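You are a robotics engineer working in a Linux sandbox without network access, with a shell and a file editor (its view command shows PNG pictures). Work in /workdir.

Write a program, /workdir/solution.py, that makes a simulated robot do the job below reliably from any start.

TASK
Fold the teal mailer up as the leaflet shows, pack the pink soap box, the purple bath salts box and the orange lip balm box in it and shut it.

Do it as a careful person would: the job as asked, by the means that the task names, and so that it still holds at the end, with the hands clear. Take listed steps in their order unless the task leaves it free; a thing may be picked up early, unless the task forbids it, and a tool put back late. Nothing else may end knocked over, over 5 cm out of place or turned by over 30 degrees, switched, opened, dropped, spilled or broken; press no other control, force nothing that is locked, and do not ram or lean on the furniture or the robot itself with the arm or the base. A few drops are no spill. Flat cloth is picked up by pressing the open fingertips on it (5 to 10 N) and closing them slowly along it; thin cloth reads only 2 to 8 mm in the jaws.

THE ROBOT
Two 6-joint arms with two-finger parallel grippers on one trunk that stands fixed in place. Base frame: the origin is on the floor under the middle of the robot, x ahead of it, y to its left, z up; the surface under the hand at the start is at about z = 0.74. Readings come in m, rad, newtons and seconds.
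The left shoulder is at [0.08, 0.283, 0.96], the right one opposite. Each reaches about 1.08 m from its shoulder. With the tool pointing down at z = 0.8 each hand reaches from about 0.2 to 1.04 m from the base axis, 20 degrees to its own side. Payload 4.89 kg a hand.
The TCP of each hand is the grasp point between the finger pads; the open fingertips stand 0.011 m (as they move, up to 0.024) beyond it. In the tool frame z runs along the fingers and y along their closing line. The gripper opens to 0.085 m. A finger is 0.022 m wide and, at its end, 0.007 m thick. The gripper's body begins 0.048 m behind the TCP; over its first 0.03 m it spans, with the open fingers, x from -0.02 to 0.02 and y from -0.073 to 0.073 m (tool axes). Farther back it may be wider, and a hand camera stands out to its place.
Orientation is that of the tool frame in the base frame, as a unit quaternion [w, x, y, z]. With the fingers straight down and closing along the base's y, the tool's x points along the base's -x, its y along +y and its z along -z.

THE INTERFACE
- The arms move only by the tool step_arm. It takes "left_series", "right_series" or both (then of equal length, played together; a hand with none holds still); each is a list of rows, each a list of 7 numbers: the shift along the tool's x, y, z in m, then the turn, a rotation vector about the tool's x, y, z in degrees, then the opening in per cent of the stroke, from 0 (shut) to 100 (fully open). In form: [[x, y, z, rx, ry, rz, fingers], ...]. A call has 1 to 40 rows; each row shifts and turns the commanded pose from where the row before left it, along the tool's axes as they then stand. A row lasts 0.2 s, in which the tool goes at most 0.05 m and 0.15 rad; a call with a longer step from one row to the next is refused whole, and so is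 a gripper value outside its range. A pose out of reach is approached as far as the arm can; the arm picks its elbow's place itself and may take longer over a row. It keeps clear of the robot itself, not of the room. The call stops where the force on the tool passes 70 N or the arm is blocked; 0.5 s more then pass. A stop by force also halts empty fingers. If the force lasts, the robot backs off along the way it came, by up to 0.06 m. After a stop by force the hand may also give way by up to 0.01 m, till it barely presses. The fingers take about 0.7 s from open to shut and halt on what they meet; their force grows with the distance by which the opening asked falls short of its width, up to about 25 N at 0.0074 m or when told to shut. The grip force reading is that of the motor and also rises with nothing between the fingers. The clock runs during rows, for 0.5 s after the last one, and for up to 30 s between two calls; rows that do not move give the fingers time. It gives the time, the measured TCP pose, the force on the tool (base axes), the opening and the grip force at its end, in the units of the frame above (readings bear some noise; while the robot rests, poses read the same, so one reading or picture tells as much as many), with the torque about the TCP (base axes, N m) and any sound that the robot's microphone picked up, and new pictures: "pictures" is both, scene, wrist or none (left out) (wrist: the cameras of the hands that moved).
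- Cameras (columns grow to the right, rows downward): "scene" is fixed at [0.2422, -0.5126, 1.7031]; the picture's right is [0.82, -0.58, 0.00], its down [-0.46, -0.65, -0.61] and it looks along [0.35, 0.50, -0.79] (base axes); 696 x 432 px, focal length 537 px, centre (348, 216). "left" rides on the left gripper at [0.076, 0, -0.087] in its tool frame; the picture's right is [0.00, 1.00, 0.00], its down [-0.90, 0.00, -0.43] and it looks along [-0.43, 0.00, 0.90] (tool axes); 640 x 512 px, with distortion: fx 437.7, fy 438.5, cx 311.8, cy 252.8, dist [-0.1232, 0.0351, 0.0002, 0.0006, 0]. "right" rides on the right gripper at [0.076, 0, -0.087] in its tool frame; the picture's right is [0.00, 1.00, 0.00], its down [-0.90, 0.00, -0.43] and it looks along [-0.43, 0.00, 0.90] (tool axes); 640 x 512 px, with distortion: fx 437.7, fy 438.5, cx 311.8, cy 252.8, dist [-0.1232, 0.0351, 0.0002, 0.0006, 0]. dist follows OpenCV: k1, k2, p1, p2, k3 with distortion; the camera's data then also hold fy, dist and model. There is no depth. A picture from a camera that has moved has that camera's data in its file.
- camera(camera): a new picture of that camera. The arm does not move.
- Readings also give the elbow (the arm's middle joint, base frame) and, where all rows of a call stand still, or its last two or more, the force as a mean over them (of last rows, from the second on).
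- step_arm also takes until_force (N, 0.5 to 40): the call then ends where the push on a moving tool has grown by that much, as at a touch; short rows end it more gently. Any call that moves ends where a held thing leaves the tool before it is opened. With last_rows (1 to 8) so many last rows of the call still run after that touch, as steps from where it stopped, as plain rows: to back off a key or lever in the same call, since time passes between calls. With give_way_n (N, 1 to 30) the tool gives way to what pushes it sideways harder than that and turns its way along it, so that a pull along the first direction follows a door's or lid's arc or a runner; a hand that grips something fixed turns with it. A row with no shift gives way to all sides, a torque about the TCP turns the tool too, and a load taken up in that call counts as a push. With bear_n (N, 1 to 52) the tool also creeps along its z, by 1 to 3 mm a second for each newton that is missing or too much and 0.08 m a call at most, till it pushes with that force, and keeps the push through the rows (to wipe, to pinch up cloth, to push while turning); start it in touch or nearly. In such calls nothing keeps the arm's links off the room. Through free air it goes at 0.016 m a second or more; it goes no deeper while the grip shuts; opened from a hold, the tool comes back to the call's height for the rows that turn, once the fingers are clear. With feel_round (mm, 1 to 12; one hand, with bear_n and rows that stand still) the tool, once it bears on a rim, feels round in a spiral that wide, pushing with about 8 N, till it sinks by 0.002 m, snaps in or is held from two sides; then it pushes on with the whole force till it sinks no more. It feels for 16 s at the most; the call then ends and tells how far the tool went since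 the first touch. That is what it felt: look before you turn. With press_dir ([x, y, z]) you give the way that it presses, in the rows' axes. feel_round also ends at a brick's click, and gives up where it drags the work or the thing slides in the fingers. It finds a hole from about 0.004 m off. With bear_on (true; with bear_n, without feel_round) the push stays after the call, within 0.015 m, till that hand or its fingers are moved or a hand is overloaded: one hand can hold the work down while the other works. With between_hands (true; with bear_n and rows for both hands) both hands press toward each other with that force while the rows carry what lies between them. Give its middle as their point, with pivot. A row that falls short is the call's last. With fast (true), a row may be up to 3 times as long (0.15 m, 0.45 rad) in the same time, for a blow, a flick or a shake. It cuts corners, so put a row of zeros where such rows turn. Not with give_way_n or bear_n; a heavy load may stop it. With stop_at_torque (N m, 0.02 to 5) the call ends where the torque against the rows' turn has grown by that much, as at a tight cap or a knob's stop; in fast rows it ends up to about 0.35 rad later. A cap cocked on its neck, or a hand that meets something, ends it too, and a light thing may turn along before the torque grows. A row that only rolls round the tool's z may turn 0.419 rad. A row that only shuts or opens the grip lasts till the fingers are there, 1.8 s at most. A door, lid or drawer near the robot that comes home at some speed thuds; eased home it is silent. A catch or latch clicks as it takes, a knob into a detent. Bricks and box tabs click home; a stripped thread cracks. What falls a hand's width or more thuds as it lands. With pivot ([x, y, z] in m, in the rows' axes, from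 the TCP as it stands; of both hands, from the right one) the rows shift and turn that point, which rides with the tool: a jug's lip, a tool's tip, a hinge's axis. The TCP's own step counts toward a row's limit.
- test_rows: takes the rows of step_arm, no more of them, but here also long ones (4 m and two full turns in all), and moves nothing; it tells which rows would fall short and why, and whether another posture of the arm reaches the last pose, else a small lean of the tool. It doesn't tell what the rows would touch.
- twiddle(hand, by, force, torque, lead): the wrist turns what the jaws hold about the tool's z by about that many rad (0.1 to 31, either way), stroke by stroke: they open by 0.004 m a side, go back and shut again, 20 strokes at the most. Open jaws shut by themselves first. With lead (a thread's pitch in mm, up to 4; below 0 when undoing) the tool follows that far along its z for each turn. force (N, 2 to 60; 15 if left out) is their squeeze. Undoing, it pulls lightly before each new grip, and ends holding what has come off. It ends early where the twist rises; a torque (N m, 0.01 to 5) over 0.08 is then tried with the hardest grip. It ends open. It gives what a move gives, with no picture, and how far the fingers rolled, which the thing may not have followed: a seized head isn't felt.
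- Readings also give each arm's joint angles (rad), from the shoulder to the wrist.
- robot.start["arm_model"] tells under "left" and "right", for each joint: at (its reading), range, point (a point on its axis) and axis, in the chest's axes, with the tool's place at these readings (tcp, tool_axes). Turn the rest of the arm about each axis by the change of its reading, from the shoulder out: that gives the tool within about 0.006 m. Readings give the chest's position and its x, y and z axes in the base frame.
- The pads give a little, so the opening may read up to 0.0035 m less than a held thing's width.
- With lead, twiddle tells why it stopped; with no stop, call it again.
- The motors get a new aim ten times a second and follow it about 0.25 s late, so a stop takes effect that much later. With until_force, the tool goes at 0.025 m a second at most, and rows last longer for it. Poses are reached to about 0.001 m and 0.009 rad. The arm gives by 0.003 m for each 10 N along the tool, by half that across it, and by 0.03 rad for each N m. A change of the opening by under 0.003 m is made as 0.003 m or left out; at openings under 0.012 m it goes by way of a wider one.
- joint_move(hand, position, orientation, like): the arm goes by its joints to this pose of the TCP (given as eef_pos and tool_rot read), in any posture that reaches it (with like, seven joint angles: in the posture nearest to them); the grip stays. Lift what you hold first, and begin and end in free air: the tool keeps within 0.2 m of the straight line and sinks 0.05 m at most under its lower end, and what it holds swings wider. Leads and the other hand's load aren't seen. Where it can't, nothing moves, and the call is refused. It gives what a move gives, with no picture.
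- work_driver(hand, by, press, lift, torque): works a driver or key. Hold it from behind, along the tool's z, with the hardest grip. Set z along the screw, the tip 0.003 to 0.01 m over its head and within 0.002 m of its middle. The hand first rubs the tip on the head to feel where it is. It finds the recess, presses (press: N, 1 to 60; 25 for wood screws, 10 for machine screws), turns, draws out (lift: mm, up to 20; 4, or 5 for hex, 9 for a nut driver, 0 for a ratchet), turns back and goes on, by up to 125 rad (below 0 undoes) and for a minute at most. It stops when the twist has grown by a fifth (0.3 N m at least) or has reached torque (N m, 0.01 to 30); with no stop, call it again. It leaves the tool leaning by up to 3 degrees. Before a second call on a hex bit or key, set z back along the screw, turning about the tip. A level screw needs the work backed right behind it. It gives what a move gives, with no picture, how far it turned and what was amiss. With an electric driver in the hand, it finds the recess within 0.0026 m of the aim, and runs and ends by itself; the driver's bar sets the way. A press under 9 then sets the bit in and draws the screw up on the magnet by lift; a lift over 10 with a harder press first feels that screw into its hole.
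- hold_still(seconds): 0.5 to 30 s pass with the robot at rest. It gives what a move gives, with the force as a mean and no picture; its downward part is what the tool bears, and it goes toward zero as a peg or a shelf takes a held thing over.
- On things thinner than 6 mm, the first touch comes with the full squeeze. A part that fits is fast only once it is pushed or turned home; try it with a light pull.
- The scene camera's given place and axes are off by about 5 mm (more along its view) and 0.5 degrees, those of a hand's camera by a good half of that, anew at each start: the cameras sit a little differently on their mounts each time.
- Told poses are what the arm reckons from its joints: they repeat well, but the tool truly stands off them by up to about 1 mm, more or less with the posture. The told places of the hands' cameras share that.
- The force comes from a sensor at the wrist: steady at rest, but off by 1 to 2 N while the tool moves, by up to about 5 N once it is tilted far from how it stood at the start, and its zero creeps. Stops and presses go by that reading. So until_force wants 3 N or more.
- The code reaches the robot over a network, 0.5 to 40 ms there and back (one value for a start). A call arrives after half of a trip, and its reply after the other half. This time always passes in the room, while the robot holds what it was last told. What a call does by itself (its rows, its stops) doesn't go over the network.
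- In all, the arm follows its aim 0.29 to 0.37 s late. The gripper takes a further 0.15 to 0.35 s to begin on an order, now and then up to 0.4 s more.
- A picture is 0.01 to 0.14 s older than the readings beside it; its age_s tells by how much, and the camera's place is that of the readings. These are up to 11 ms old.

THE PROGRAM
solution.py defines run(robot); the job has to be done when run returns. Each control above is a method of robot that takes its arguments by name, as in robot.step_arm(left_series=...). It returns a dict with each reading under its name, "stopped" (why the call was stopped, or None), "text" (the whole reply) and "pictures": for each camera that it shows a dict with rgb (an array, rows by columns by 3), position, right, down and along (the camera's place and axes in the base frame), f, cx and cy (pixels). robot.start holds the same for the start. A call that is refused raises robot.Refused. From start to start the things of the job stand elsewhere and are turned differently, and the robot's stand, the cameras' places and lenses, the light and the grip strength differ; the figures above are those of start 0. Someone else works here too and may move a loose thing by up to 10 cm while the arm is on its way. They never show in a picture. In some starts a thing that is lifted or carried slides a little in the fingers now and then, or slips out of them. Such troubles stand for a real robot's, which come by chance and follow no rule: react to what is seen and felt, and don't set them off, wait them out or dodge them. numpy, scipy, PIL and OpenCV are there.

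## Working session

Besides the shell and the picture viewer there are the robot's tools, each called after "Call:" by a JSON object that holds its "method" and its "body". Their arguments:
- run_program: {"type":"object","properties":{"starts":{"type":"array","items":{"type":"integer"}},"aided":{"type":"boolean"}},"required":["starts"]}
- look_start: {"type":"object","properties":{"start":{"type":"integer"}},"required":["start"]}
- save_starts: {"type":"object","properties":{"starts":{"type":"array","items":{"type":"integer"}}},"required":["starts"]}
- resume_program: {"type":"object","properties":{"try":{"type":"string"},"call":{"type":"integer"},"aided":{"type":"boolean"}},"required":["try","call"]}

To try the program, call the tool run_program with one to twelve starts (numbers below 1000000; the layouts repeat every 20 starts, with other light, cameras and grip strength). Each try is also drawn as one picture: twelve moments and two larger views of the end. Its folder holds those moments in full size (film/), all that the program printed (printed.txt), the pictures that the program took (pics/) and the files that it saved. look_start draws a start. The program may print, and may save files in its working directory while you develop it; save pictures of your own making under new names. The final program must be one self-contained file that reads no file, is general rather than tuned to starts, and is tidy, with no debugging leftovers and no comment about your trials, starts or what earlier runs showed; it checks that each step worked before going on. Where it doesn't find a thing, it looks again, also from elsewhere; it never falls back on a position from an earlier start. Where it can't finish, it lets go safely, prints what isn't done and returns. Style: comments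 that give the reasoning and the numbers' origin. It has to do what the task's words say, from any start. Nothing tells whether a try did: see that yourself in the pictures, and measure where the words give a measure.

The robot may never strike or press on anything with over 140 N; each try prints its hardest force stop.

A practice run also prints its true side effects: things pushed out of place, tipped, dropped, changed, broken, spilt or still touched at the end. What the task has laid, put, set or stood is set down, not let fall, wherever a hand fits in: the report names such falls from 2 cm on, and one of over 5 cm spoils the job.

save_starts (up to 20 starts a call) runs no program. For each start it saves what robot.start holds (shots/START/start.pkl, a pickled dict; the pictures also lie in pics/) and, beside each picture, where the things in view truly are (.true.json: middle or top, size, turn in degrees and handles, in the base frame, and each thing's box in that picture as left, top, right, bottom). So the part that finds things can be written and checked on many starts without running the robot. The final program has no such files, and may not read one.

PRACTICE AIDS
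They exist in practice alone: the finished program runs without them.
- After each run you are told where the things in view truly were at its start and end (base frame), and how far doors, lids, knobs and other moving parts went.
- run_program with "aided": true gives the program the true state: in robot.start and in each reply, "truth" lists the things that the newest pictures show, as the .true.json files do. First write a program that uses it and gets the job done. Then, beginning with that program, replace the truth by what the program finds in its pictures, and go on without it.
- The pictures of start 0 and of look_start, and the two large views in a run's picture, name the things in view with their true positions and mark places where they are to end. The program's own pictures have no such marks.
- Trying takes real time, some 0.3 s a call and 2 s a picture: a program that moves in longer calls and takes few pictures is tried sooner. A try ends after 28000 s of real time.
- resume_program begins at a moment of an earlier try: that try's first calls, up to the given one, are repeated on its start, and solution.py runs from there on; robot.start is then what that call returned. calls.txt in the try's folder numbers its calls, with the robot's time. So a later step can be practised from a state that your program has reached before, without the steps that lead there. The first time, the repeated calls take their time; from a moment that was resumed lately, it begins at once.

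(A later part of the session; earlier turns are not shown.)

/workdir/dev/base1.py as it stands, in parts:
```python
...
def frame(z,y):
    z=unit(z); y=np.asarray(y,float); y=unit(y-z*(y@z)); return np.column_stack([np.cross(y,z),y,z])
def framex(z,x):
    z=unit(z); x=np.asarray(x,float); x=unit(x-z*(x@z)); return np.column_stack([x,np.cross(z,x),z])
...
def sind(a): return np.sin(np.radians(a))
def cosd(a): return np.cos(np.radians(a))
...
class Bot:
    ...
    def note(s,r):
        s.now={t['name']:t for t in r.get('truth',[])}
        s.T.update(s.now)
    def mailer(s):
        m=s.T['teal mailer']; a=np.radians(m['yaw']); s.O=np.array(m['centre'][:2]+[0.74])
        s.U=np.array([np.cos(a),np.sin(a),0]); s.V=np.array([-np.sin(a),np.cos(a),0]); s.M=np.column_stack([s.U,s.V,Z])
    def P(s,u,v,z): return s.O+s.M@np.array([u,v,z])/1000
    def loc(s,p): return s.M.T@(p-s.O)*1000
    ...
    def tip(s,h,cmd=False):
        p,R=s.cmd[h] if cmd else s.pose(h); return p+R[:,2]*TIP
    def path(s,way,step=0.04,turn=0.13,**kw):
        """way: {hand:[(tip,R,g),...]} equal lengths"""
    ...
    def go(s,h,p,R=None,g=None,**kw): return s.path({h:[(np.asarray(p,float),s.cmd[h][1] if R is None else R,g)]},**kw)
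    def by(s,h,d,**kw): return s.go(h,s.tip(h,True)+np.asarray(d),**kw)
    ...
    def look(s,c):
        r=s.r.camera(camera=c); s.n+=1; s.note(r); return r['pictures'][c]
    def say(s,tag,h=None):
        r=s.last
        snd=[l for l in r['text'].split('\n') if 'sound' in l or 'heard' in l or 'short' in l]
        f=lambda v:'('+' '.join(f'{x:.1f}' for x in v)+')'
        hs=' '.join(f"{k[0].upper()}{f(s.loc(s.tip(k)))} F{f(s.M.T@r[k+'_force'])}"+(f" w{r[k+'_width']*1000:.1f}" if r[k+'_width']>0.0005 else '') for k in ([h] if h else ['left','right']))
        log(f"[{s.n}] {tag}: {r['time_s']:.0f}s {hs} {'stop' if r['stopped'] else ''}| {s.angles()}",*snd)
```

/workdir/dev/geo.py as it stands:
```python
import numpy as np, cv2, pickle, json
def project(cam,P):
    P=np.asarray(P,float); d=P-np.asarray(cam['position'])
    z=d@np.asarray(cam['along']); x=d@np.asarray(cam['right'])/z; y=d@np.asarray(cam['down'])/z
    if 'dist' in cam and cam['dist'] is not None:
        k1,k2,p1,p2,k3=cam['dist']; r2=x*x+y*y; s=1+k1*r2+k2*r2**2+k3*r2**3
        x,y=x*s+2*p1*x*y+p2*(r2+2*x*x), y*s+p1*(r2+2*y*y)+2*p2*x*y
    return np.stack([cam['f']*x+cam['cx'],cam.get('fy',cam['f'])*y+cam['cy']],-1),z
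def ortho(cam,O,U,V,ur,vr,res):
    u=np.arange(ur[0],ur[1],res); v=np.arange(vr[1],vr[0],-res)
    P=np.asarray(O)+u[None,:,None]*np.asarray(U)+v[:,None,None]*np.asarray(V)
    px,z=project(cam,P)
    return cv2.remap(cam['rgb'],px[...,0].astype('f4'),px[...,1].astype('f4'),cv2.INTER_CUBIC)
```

View /workdir/view/grip.png

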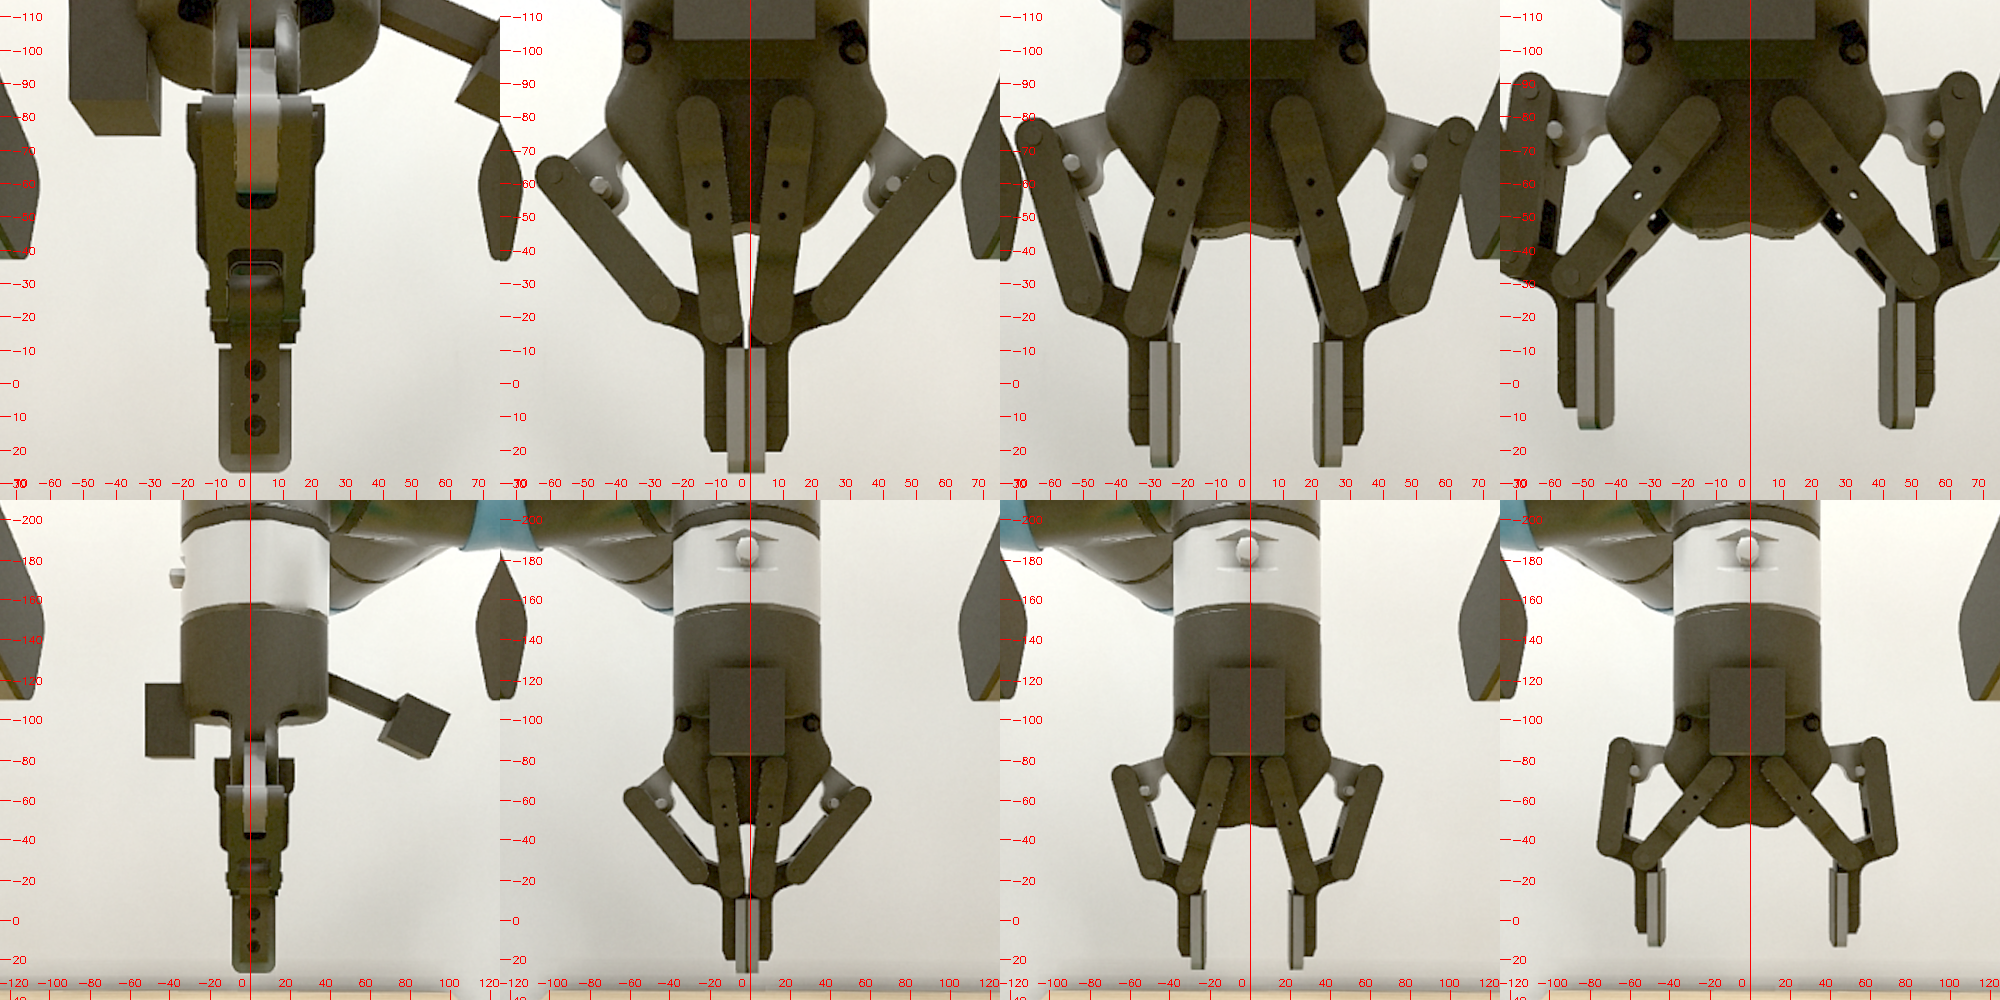

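```bash
cd /workdir
cat dev/base1.py > solution.py; cat >> solution.py <<'EOF'
def run(robot):
    b=Bot(robot); b.mailer(); P=b.P; U,V=b.U,b.V
    RL=framex(-Z*cosd(20)-V*sind(20),V)
    RL=frame(-Z*cosd(20)-V*sind(20),-U)
    RR=framex(-Z,U)
    b.path({'left':[(P(-10,20,40),RL,100)],'right':[(P(30,-160,100),RR,0)]})
    b.go('right',P(30,-135,10)); 
    b.go('right',P(30,-135,-5),step=0.002,until_force=3); b.say('table')
    z0=b.loc(b.tip('right'))[2]
    b.go('left',P(-10,20,-15),step=0.004,until_force=4); b.say('hold')
    b.by('left',np.array(b.cmd['left'][1][:,2])*0.007); b.say('hold')
    b.go('right',P(30,-130,z0))
    for k in range(10):
        b.by('right',V*0.001); b.say('edge')
        if b.last['right_force']@V<-5: break
    b.look('scene')
    v0=b.loc(b.tip('right',True))[1]
    r=65
    for a in (3,6,10,15,20,30,45,60):
        b.go('right',P(30,v0+r*(1-cosd(a)),z0+r*sind(a)),step=0.004); b.say(f'arc{a}')
        if a==20 and b.T['teal mailer front wall']['now']<5: return
    b.look('scene')
    RR=framex(-Z*cosd(25)+V*sind(25),U)
    b.go('right',P(30,-140,60),RR); b.say(f'  rel','right')
    b.go('right',P(30,-135,15)); 
    b.go('right',P(30,-105,15)); 
    for a in (75,90,105,120,135):
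        h=45 if a<=105 else 50*sind(a)
        v=-56.5-6-h*cosd(a)/sind(a)-1.5
        b.go('right',P(30,v,h),step=0.006); b.say(f'push{a}','right')
        b.path({'right':[(P(30,v-20,h+15),RR),(P(30,-135,max(h,45)),RR)]},step=0.01); b.say(f'  rel','right')
        b.go('right',P(30,-135,15)); 
        b.go('right',P(30,-100,15)); 
    b.last=robot.hold_still(seconds=20); b.note(b.last); b.say('wait','right')
EOF
```

```text
(no output)
```

Call:
{"method": "run_program", "body": {"starts": [19], "aided": true}}

```text
start 19: the program ran to its end; ended at 86 s after 46 calls; force stops 0; side effects: gift is still touched; picture: runs/010_start19/film.png
truly, at the start (base frame, m): teal mailer middle [0.442, 0.231, 0.741], turned -87.0 degrees; pink soap box middle [0.66, 0.445, 0.75], turned 78.0 degrees; teal mailer inside top [0.446, 0.232, 0.743], turned -87.0 degrees; purple bath salts box middle [0.641, 0.035, 0.749], turned -85.0 degrees; orange lip balm box middle [0.652, -0.165, 0.749], turned -42.0 degrees; teal mailer left lid wing middle [0.613, 0.347, 0.741], turned to 0.0 degrees (shut 90.0, open 0.0); teal mailer left back ear middle [0.523, 0.351, 0.741], turned to 0.0 degrees (shut 90.0, open 0.0); teal mailer right lid wing middle [0.625, 0.136, 0.741], turned to 0.0 degrees (shut 90.0, open 0.0); teal mailer right inner wall middle [0.454, 0.034, 0.741], turned to 0.0 degrees (shut 90.0, open 0.0); teal mailer right back ear middle [0.536, 0.121, 0.741], turned to 0.0 degrees (shut 90.0, open 0.0); teal mailer right wall top middle [0.452, 0.07, 0.741], turned to 0.0 degrees (shut 90.0, open 0.0); teal mailer left wall top middle [0.433, 0.393, 0.741], turned to 0.0 degrees (shut 90.0, open 0.0); teal mailer left inner wall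 middle [0.431, 0.428, 0.741], turned to 0.0 degrees (shut 90.0, open 0.0); teal mailer left outer wall middle [0.435, 0.357, 0.741], turned to -0.0 degrees (shut 90.0, open 0.0); teal mailer lid middle [0.619, 0.241, 0.741], turned to -0.0 degrees (shut 90.0, open 0.0); mailer leaflet middle [0.877, -0.288, 0.873], turned -89.0 degrees
truly, at the end (base frame, m): teal mailer middle [0.442, 0.231, 0.741], turned -87.0 degrees; pink soap box middle [0.66, 0.445, 0.75], turned 78.0 degrees; teal mailer inside top [0.446, 0.231, 0.743], turned -87.0 degrees; purple bath salts box middle [0.641, 0.035, 0.749], turned -85.0 degrees; orange lip balm box middle [0.652, -0.165, 0.749], turned -42.0 degrees; teal mailer front wall middle [0.354, 0.226, 0.745], turned to 6.4 degrees (shut 90.0, open 0.0); teal mailer back wall middle [0.531, 0.237, 0.741], turned to 0.0 degrees (shut 90.0, open 0.0); teal mailer right front ear middle [0.362, 0.111, 0.745], turned to -0.0 degrees (shut 90.0, open 0.0); teal mailer left outer wall middle [0.435, 0.357, 0.742], turned to 0.3 degrees (shut 90.0, open 0.0); teal mailer left back ear middle [0.523, 0.351, 0.742], turned to 0.0 degrees (shut 90.0, open 0.0); teal mailer right outer wall middle [0.45, 0.105, 0.742], turned to 0.3 degrees (shut 90.0, open 0.0); teal mailer right back ear middle [0.537, 0.122, 0.742], turned to 0.0 degrees (shut 90.0, open 0.0); teal mailer left front ear middle [0.348, 0.341, 0.745], turned to -0.0 degrees (shut 90.0, open 0.0); teal mailer lid middle [0.619, 0.242, 0.741], turned to -0.0 degrees (shut 90.0, open 0.0); teal mailer left wall top middle [0.433, 0.393, 0.742], turned to -0.0 degrees (shut 90.0, open 0.0); teal mailer left lid wing middle [0.612, 0.348, 0.741], turned to 0.0 degrees (shut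 90.0, open 0.0)
truly, parts that move: teal mailer left lid wing turns from 90 (shut) to 0 (open) degrees: 0 at the start, 0 to 0 on the way, 0 at the end; teal mailer left back ear turns from 90 (shut) to 0 (open) degrees: 0 at the start, 0 to 0 on the way, 0 at the end; teal mailer right lid wing turns from 90 (shut) to 0 (open) degrees: 0 at the start, 0 to 0 on the way, 0 at the end; teal mailer right inner wall turns from 90 (shut) to 0 (open) degrees: 0 at the start, 0 to 0 on the way, 0 at the end; teal mailer right back ear turns from 90 (shut) to 0 (open) degrees: 0 at the start, 0 to 0 on the way, 0 at the end; teal mailer right wall top turns from 90 (shut) to 0 (open) degrees: 0 at the start, 0 to 0 on the way, -0 at the end; teal mailer left wall top turns from 90 (shut) to 0 (open) degrees: 0 at the start, 0 to 0 on the way, -0 at the end; teal mailer left inner wall turns from 90 (shut) to 0 (open) degrees: 0 at the start, 0 to 0 on the way, 0 at the end
```

```bash
cd /workdir; cat $(ls -d runs/* | tail -1)/log.txt
```

```text
[3] table: 6s L(-10.1 20.1 40.2) F(-1.0 0.2 -0.5) w85.2 R(29.5 -134.8 -0.1) F(0.4 -0.9 1.0) stop| M[0.442, 0.231, 0.741] y-87 t0 
[4] hold: 10s L(-10.0 20.2 -5.5) F(-0.8 -0.1 -0.2) w85.2 R(29.5 -134.7 0.0) F(-0.1 -0.5 0.2) stop| M[0.442, 0.231, 0.741] y-87 t0 
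[5] hold: 11s L(-10.1 20.2 -6.2) F(-0.3 3.8 14.5) w85.5 R(29.6 -134.9 0.0) F(0.1 -0.4 -0.1) | M[0.442, 0.231, 0.741] y-87 t0 
[7] edge: 12s L(-10.1 20.2 -6.2) F(-0.7 3.7 14.2) w85.5 R(30.0 -129.0 0.3) F(0.6 -1.0 -0.1) | M[0.442, 0.231, 0.741] y-87 t0 
[8] edge: 13s L(-10.1 20.2 -6.2) F(-0.4 3.8 14.5) w85.5 R(30.0 -128.2 0.5) F(0.4 -0.5 -0.5) | M[0.442, 0.231, 0.741] y-87 t0 
[9] edge: 14s L(-10.1 20.2 -6.2) F(-0.5 3.9 14.2) w85.5 R(29.8 -127.2 0.5) F(0.1 -0.4 -0.5) | M[0.442, 0.231, 0.741] y-87 t0 
[10] edge: 15s L(-10.1 20.2 -6.2) F(-0.7 3.9 14.0) w85.5 R(29.6 -126.7 0.6) F(0.3 -1.5 -0.4) | M[0.442, 0.231, 0.741] y-87 t0 
[11] edge: 16s L(-10.1 20.2 -6.2) F(-0.4 3.9 14.0) w85.5 R(29.6 -126.5 0.4) F(-0.0 -4.0 -0.5) | M[0.442, 0.231, 0.741] y-87 t0 
[12] edge: 16s L(-10.1 20.2 -6.2) F(-0.6 4.2 14.3) w85.5 R(29.6 -126.3 0.4) F(0.5 -5.5 0.2) | M[0.442, 0.231, 0.741] y-87 t0 
[14] arc3: 17s L(-10.1 20.2 -6.2) F(-0.7 4.0 13.8) w85.5 R(29.5 -126.1 2.8) F(1.2 -5.1 -0.8) | M[0.442, 0.231, 0.741] y-87 t0 F=2
[15] arc6: 18s L(-10.1 20.2 -6.2) F(-0.7 4.0 14.4) w85.5 R(29.6 -125.9 6.0) F(-1.2 -4.7 -0.9) | M[0.442, 0.231, 0.741] y-87 t0 F=5
[16] arc10: 19s L(-10.1 20.2 -6.2) F(-0.5 4.0 14.3) w85.5 R(29.6 -125.5 9.7) F(-0.1 -4.7 -2.2) | M[0.442, 0.231, 0.742] y-87 t0 F=8
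[17] arc15: 20s L(-10.1 20.3 -6.0) F(-0.8 3.9 15.0) w85.5 R(29.8 -124.1 15.5) F(1.1 -6.7 -2.1) | M[0.442, 0.231, 0.742] y-87 t1 F=12
[18] arc20: 21s L(-10.0 20.5 -5.7) F(-0.7 4.4 15.4) w85.5 R(30.3 -122.7 21.2) F(1.7 -7.5 -2.3) | M[0.443, 0.231, 0.743] y-87 t1 F=14 B=2
[19] arc30: 22s L(-10.0 20.5 -6.2) F(-0.2 3.1 16.3) w85.5 R(30.2 -114.9 32.2) F(0.2 -0.3 -0.7) | M[0.443, 0.231, 0.741] y-86 t0 F=6
[20] arc45: 24s L(-10.0 20.5 -6.2) F(-0.1 3.1 16.3) w85.5 R(29.8 -105.0 46.2) F(0.1 0.3 0.1) | M[0.443, 0.231, 0.741] y-87 t0 F=6
[21] arc60: 26s L(-10.0 20.5 -6.2) F(-0.4 3.1 16.0) w85.5 R(29.5 -91.0 56.5) F(0.4 -0.7 -0.5) | M[0.443, 0.231, 0.741] y-87 t0 F=6
[23]   rel: 28s R(30.1 -139.1 59.8) F(-0.0 -0.7 -1.0) | M[0.443, 0.231, 0.741] y-87 t0 F=6
[26] push75: 32s R(29.6 -75.3 44.6) F(0.1 -0.9 -0.8) | M[0.443, 0.231, 0.741] y-87 t0 F=6
[27]   rel: 34s R(29.6 -133.9 44.5) F(0.1 0.3 -1.0) | M[0.443, 0.231, 0.741] y-87 t0 F=6
[30] push90: 38s R(29.6 -62.6 44.7) F(0.3 -0.7 -0.8) | M[0.443, 0.231, 0.741] y-87 t0 F=6
[31]   rel: 40s R(29.4 -133.7 44.6) F(-0.0 -0.1 -0.6) | M[0.443, 0.231, 0.741] y-87 t0 F=6
[34] push105: 44s R(29.7 -51.0 44.5) F(0.0 -1.0 -1.3) | M[0.443, 0.231, 0.741] y-87 t0 F=6
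[35]   rel: 47s R(29.6 -134.4 44.6) F(-0.5 0.1 -0.7) | M[0.443, 0.231, 0.741] y-87 t0 F=6
[38] push120: 53s R(30.1 -38.6 44.0) F(-0.1 -0.4 -1.6) | M[0.443, 0.231, 0.741] y-87 t0 F=6
[39]   rel: 56s R(30.2 -134.1 45.0) F(0.1 0.4 -0.7) | M[0.443, 0.231, 0.741] y-87 t0 F=6
[42] push135: 60s R(30.4 -28.7 35.3) F(-0.3 -0.5 -0.8) | M[0.443, 0.231, 0.741] y-87 t0 F=6
[43]   rel: 64s R(30.0 -134.9 44.5) F(0.1 -0.0 -1.0) | M[0.443, 0.231, 0.741] y-87 t0 F=6
[45] wait: 86s R(30.1 -99.3 15.0) F(0.0 -1.3 -0.7) | M[0.442, 0.231, 0.741] y-87 t0 F=6
```

```bash
cd /workdir; cat dev/base1.py > solution.py; cat >> solution.py <<'EOF'
def run(robot):
    b=Bot(robot); b.mailer(); P=b.P; U,V=b.U,b.V
    RL=frame(-Z*cosd(25)-V*sind(25),-U)
    RR=framex(-Z,U)
    b.path({'left':[(P(5,0,40),RL,100)],'right':[(P(30,-160,100),RR,0)]})
    b.go('right',P(30,-135,10)); 
    b.go('right',P(30,-135,-5),step=0.002,until_force=3); b.say('table')
    z0=b.loc(b.tip('right'))[2]
    b.go('left',P(5,0,-15),step=0.004,until_force=4); 
    b.by('left',-Z*0.009); b.say('hold')
    b.go('right',P(30,-127,z0-0.3))
    for k in range(10):
        b.by('right',V*0.001); 
        if b.last['right_force']@V<-11: break
    b.say('edge')
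    b.look('scene')
    v0=b.loc(b.tip('right',True))[1]
    r=65
    for a in (5,10,15,20,25,30,37,45):
        b.go('right',P(30,v0+r*(1-cosd(a)),z0+r*sind(a)),step=0.004); b.say(f'arc{a}','right')
    b.look('scene')
    RR=framex(-Z*cosd(35)+V*sind(35),U)
    b.go('right',P(30,-140,45)); b.say(f'  rel','right')
    b.go('right',P(30,-135,6),RR); 
    if b.T['teal mailer front wall']['now']<10: return
    b.go('right',P(30,-108,6)); 
    a0=15
    def c(a,r=48): return P(30,-56.5-r*cosd(a)-8*sind(a),1.5+r*sind(a)-8*cosd(a))
    for a in (45,60,75,90,105,120,135):
        b.path({'right':[(c(x),RR) for x in np.arange(a0,a+1,7.5)]}); b.say(f'push{a}','right')
        b.path({'right':[(c(x),RR) for x in np.arange(a,max(14,a-61),-7.5)]}); b.say(f'  rel','right'); a0=max(15,a-60)
    b.last=robot.hold_still(seconds=20); b.note(b.last); b.say('wait','right')
EOF
```

```text
(no output)
```

Call:
{"method": "run_program", "body": {"starts": [19], "aided": true}}

```text
start 19: the program ran to its end; ended at 83 s after 42 calls; force stops 0; side effects: gift is still touched; gift front is still touched; picture: runs/011_start19/film.png
truly, at the start (base frame, m): teal mailer middle [0.442, 0.231, 0.741], turned -87.0 degrees; pink soap box middle [0.66, 0.445, 0.75], turned 78.0 degrees; teal mailer inside top [0.446, 0.232, 0.743], turned -87.0 degrees; purple bath salts box middle [0.641, 0.035, 0.749], turned -85.0 degrees; orange lip balm box middle [0.652, -0.165, 0.749], turned -42.0 degrees; teal mailer left lid wing middle [0.613, 0.347, 0.741], turned to 0.0 degrees (shut 90.0, open 0.0); teal mailer left back ear middle [0.523, 0.351, 0.741], turned to 0.0 degrees (shut 90.0, open 0.0); teal mailer right lid wing middle [0.625, 0.136, 0.741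], turned to 0.0 degrees (shut 90.0, open 0.0); teal mailer right inner wall middle [0.454, 0.034, 0.741], turned to 0.0 degrees (shut 90.0, open 0.0); teal mailer right back ear middle [0.536, 0.121, 0.741], turned to 0.0 degrees (shut 90.0, open 0.0); teal mailer right wall top middle [0.452, 0.07, 0.741], turned to 0.0 degrees (shut 90.0, open 0.0); teal mailer left wall top middle [0.433, 0.393, 0.741], turned to 0.0 degrees (shut 90.0, open 0.0); teal mailer left inner wall middle [0.431, 0.428, 0.741], turned to 0.0 degrees (shut 90.0, open 0.0); teal mailer left outer wall middle [0.435, 0.357, 0.741], turned to -0.0 degrees (shut 90.0, open 0.0); teal mailer lid middle [0.619, 0.241, 0.741], turned to -0.0 degrees (shut 90.0, open 0.0); mailer leaflet middle [0.877, -0.288, 0.873], turned -89.0 degrees
truly, at the end (base frame, m): teal mailer middle [0.453, 0.233, 0.741], turned -86.0 degrees; pink soap box middle [0.66, 0.445, 0.75], turned 78.0 degrees; teal mailer inside top [0.457, 0.233, 0.743], turned -86.0 degrees; purple bath salts box middle [0.641, 0.035, 0.749], turned -85.0 degrees; orange lip balm box middle [0.652, -0.165, 0.749], turned -42.0 degrees; teal mailer front wall middle [0.385, 0.228, 0.771], turned to 68.3 degrees (shut 90.0, open 0.0); teal mailer back wall middle [0.542, 0.239, 0.741], turned to 0.0 degrees (shut 90.0, open 0.0); teal mailer right front ear middle [0.393, 0.113, 0.77], turned to 0.0 degrees (shut 90.0, open 0.0); teal mailer right outer wall middle [0.462, 0.107, 0.742], turned to 0.0 degrees (shut 90.0, open 0.0); teal mailer left outer wall middle [0.444, 0.358, 0.742], turned to 0.0 degrees (shut 90.0, open 0.0); teal mailer right back ear middle [0.548, 0.124, 0.742], turned to 0.1 degrees (shut 90.0, open 0.0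); teal mailer left front ear middle [0.377, 0.343, 0.77], turned to 0.0 degrees (shut 90.0, open 0.0); teal mailer left back ear middle [0.532, 0.353, 0.742], turned to 0.1 degrees (shut 90.0, open 0.0); teal mailer left wall top middle [0.442, 0.394, 0.742], turned to -0.0 degrees (shut 90.0, open 0.0); teal mailer lid middle [0.629, 0.245, 0.741], turned to -0.0 degrees (shut 90.0, open 0.0); teal mailer right lid wing middle [0.637, 0.139, 0.742], turned to 0.0 degrees (shut 90.0, open 0.0)
truly, parts that move: teal mailer left lid wing turns from 90 (shut) to 0 (open) degrees: 0 at the start, 0 to 0 on the way, 0 at the end; teal mailer left back ear turns from 90 (shut) to 0 (open) degrees: 0 at the start, 0 to 0.1 on the way, 0.1 at the end; teal mailer right lid wing turns from 90 (shut) to 0 (open) degrees: 0 at the start, 0 to 0 on the way, 0 at the end; teal mailer right inner wall turns from 90 (shut) to 0 (open) degrees: 0 at the start, 0 to 0 on the way, -0 at the end; teal mailer right back ear turns from 90 (shut) to 0 (open) degrees: 0 at the start, 0 to 0.1 on the way, 0.1 at the end; teal mailer right wall top turns from 90 (shut) to 0 (open) degrees: 0 at the start, 0 to 0 on the way, -0 at the end; teal mailer left wall top turns from 90 (shut) to 0 (open) degrees: 0 at the start, 0 to 0 on the way, -0 at the end; teal mailer left inner wall turns from 90 (shut) to 0 (open) degrees: 0 at the start, 0 to 0 on the way, 0 at the end
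```

```bash
cd /workdir; cat $(ls -d runs/* | tail -1)/log.txt
```

```text
[3] table: 6s L(5.0 -0.4 39.8) F(-1.0 0.4 -1.4) w85.2 R(29.4 -134.9 -0.1) F(-0.0 -0.3 0.5) stop| M[0.442, 0.231, 0.741] y-87 t0 
[5] hold: 10s L(5.2 0.5 -4.9) F(-3.0 -3.2 25.6) w85.5 R(29.4 -135.2 0.0) F(-0.1 -0.4 0.2) | M[0.442, 0.231, 0.741] y-87 t0 
[14] edge: 18s L(4.9 2.4 -5.3) F(-1.6 0.7 21.4) w86.1 R(30.6 -122.9 0.1) F(2.5 -11.2 1.3) | M[0.445, 0.232, 0.741] y-86 t0 
[16] arc5: 19s R(30.4 -122.0 4.4) F(0.5 -8.6 -1.0) | M[0.446, 0.232, 0.741] y-86 t0 F=4
[17] arc10: 20s R(30.3 -121.3 9.8) F(1.1 -9.5 -1.9) | M[0.446, 0.232, 0.741] y-86 t0 F=8
[18] arc15: 21s R(30.6 -120.3 14.8) F(0.8 -8.3 -2.4) | M[0.446, 0.232, 0.741] y-86 t0 F=13
[19] arc20: 22s R(30.3 -118.5 21.2) F(1.3 -7.8 -1.6) | M[0.446, 0.232, 0.741] y-86 t0 F=19
[20] arc25: 23s R(30.2 -116.0 26.7) F(1.4 -9.2 -0.8) | M[0.446, 0.232, 0.741] y-86 t0 F=24
[21] arc30: 24s R(30.2 -113.6 32.1) F(1.9 -8.6 0.1) | M[0.446, 0.232, 0.741] y-86 t0 F=29
[22] arc37: 25s R(30.3 -109.0 38.8) F(0.2 -8.7 1.4) | M[0.446, 0.232, 0.741] y-86 t0 F=37
[23] arc45: 26s R(30.0 -102.7 46.2) F(-0.6 -7.9 1.9) | M[0.446, 0.232, 0.741] y-86 t0 F=45
[25]   rel: 27s R(30.4 -139.8 45.1) F(-0.1 -0.1 -0.5) | M[0.446, 0.232, 0.741] y-86 t0 F=18
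[28] push45: 31s R(29.8 -97.6 31.4) F(-0.7 -6.9 0.8) | M[0.453, 0.233, 0.741] y-86 t0 F=44
[29]   rel: 33s R(30.3 -105.6 8.2) F(0.3 -1.1 -1.0) | M[0.453, 0.233, 0.741] y-86 t0 F=26
[30] push60: 35s R(29.7 -87.2 40.2) F(1.1 -3.5 -2.6) | M[0.453, 0.233, 0.741] y-86 t0 F=56
[31]   rel: 37s R(30.3 -105.0 8.3) F(0.2 -0.2 0.0) | M[0.453, 0.233, 0.741] y-86 t0 F=26
[32] push75: 39s R(29.9 -76.0 46.3) F(-1.2 -2.8 -2.8) | M[0.453, 0.233, 0.741] y-86 t0 F=67
[33]   rel: 42s R(30.4 -105.5 8.0) F(0.7 -0.3 -0.6) | M[0.453, 0.233, 0.741] y-86 t0 F=32
[34] push90: 45s R(30.3 -63.0 50.3) F(0.7 -3.2 -0.9) | M[0.453, 0.233, 0.741] y-86 t0 F=79
[35]   rel: 47s R(30.7 -102.1 20.0) F(-0.1 0.2 -0.6) | M[0.453, 0.233, 0.741] y-86 t0 F=38
[36] push105: 50s R(29.9 -51.3 50.5) F(-1.2 -3.5 1.0) | M[0.453, 0.233, 0.741] y-86 t0 F=90
[37]   rel: 52s R(30.5 -95.6 30.9) F(0.2 -1.0 -1.1) | M[0.453, 0.233, 0.741] y-86 t0 F=46
[38] push120: 55s R(29.7 -39.0 46.9) F(0.1 -3.5 0.9) | M[0.453, 0.233, 0.741] y-86 t0 F=103
[39]   rel: 58s R(30.2 -86.4 40.4) F(-0.3 -0.3 -0.2) | M[0.453, 0.233, 0.741] y-86 t0 F=57
[40] push135: 60s R(29.7 -27.8 40.9) F(-0.4 -4.1 2.2) | M[0.453, 0.233, 0.741] y-86 t0 F=117
[41]   rel: 63s R(30.2 -74.9 46.4) F(0.1 -1.0 -1.0) | M[0.453, 0.233, 0.741] y-86 t0 F=68
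[41] wait: 83s R(30.3 -75.0 46.4) F(0.5 -1.4 -0.9) | M[0.453, 0.233, 0.741] y-86 t0 F=68
```

```bash
cd /workdir
python3 -c "
import sys; sys.path.insert(0,'dev')
from geo import *
out=[]
for i in (1,3,4,6,9,11,14,18):
    d=pickle.load(open(f'shots/{i}/start.pkl','rb')); c=d['pictures']['scene']
    res=0.003
    im=ortho(c,[0,0,0.74],[0,-1,0],[1,0,0],(-0.8,0.7),(0.1,1.4),res)
    im=np.ascontiguousarray(im[:,:,::-1])
    for y in range(-6,9):
        X=int((-y/10+0.8)/res); cv2.line(im,(X,0),(X,433),(0,0,255) if y%5==0 else (200,120,0),1); cv2.putText(im,str(y),(X+1,428),0,0.4,(0,0,255))
    for x in range(2,14):
        Y=int((1.4-x/10)/res); cv2.line(im,(0,Y),(500,Y),(0,0,255) if x%5==0 else (200,120,0),1); cv2.putText(im,str(x),(2,Y-1),0,0.4,(0,0,255))
    cv2.putText(im,str(i),(30,30),0,1,(0,255,0),2)
    out.append(im)
cv2.imwrite('view/room.png',np.vstack([np.hstack(out[:4]),np.hstack(out[4:])]))
"
```

```text
(no output)
```

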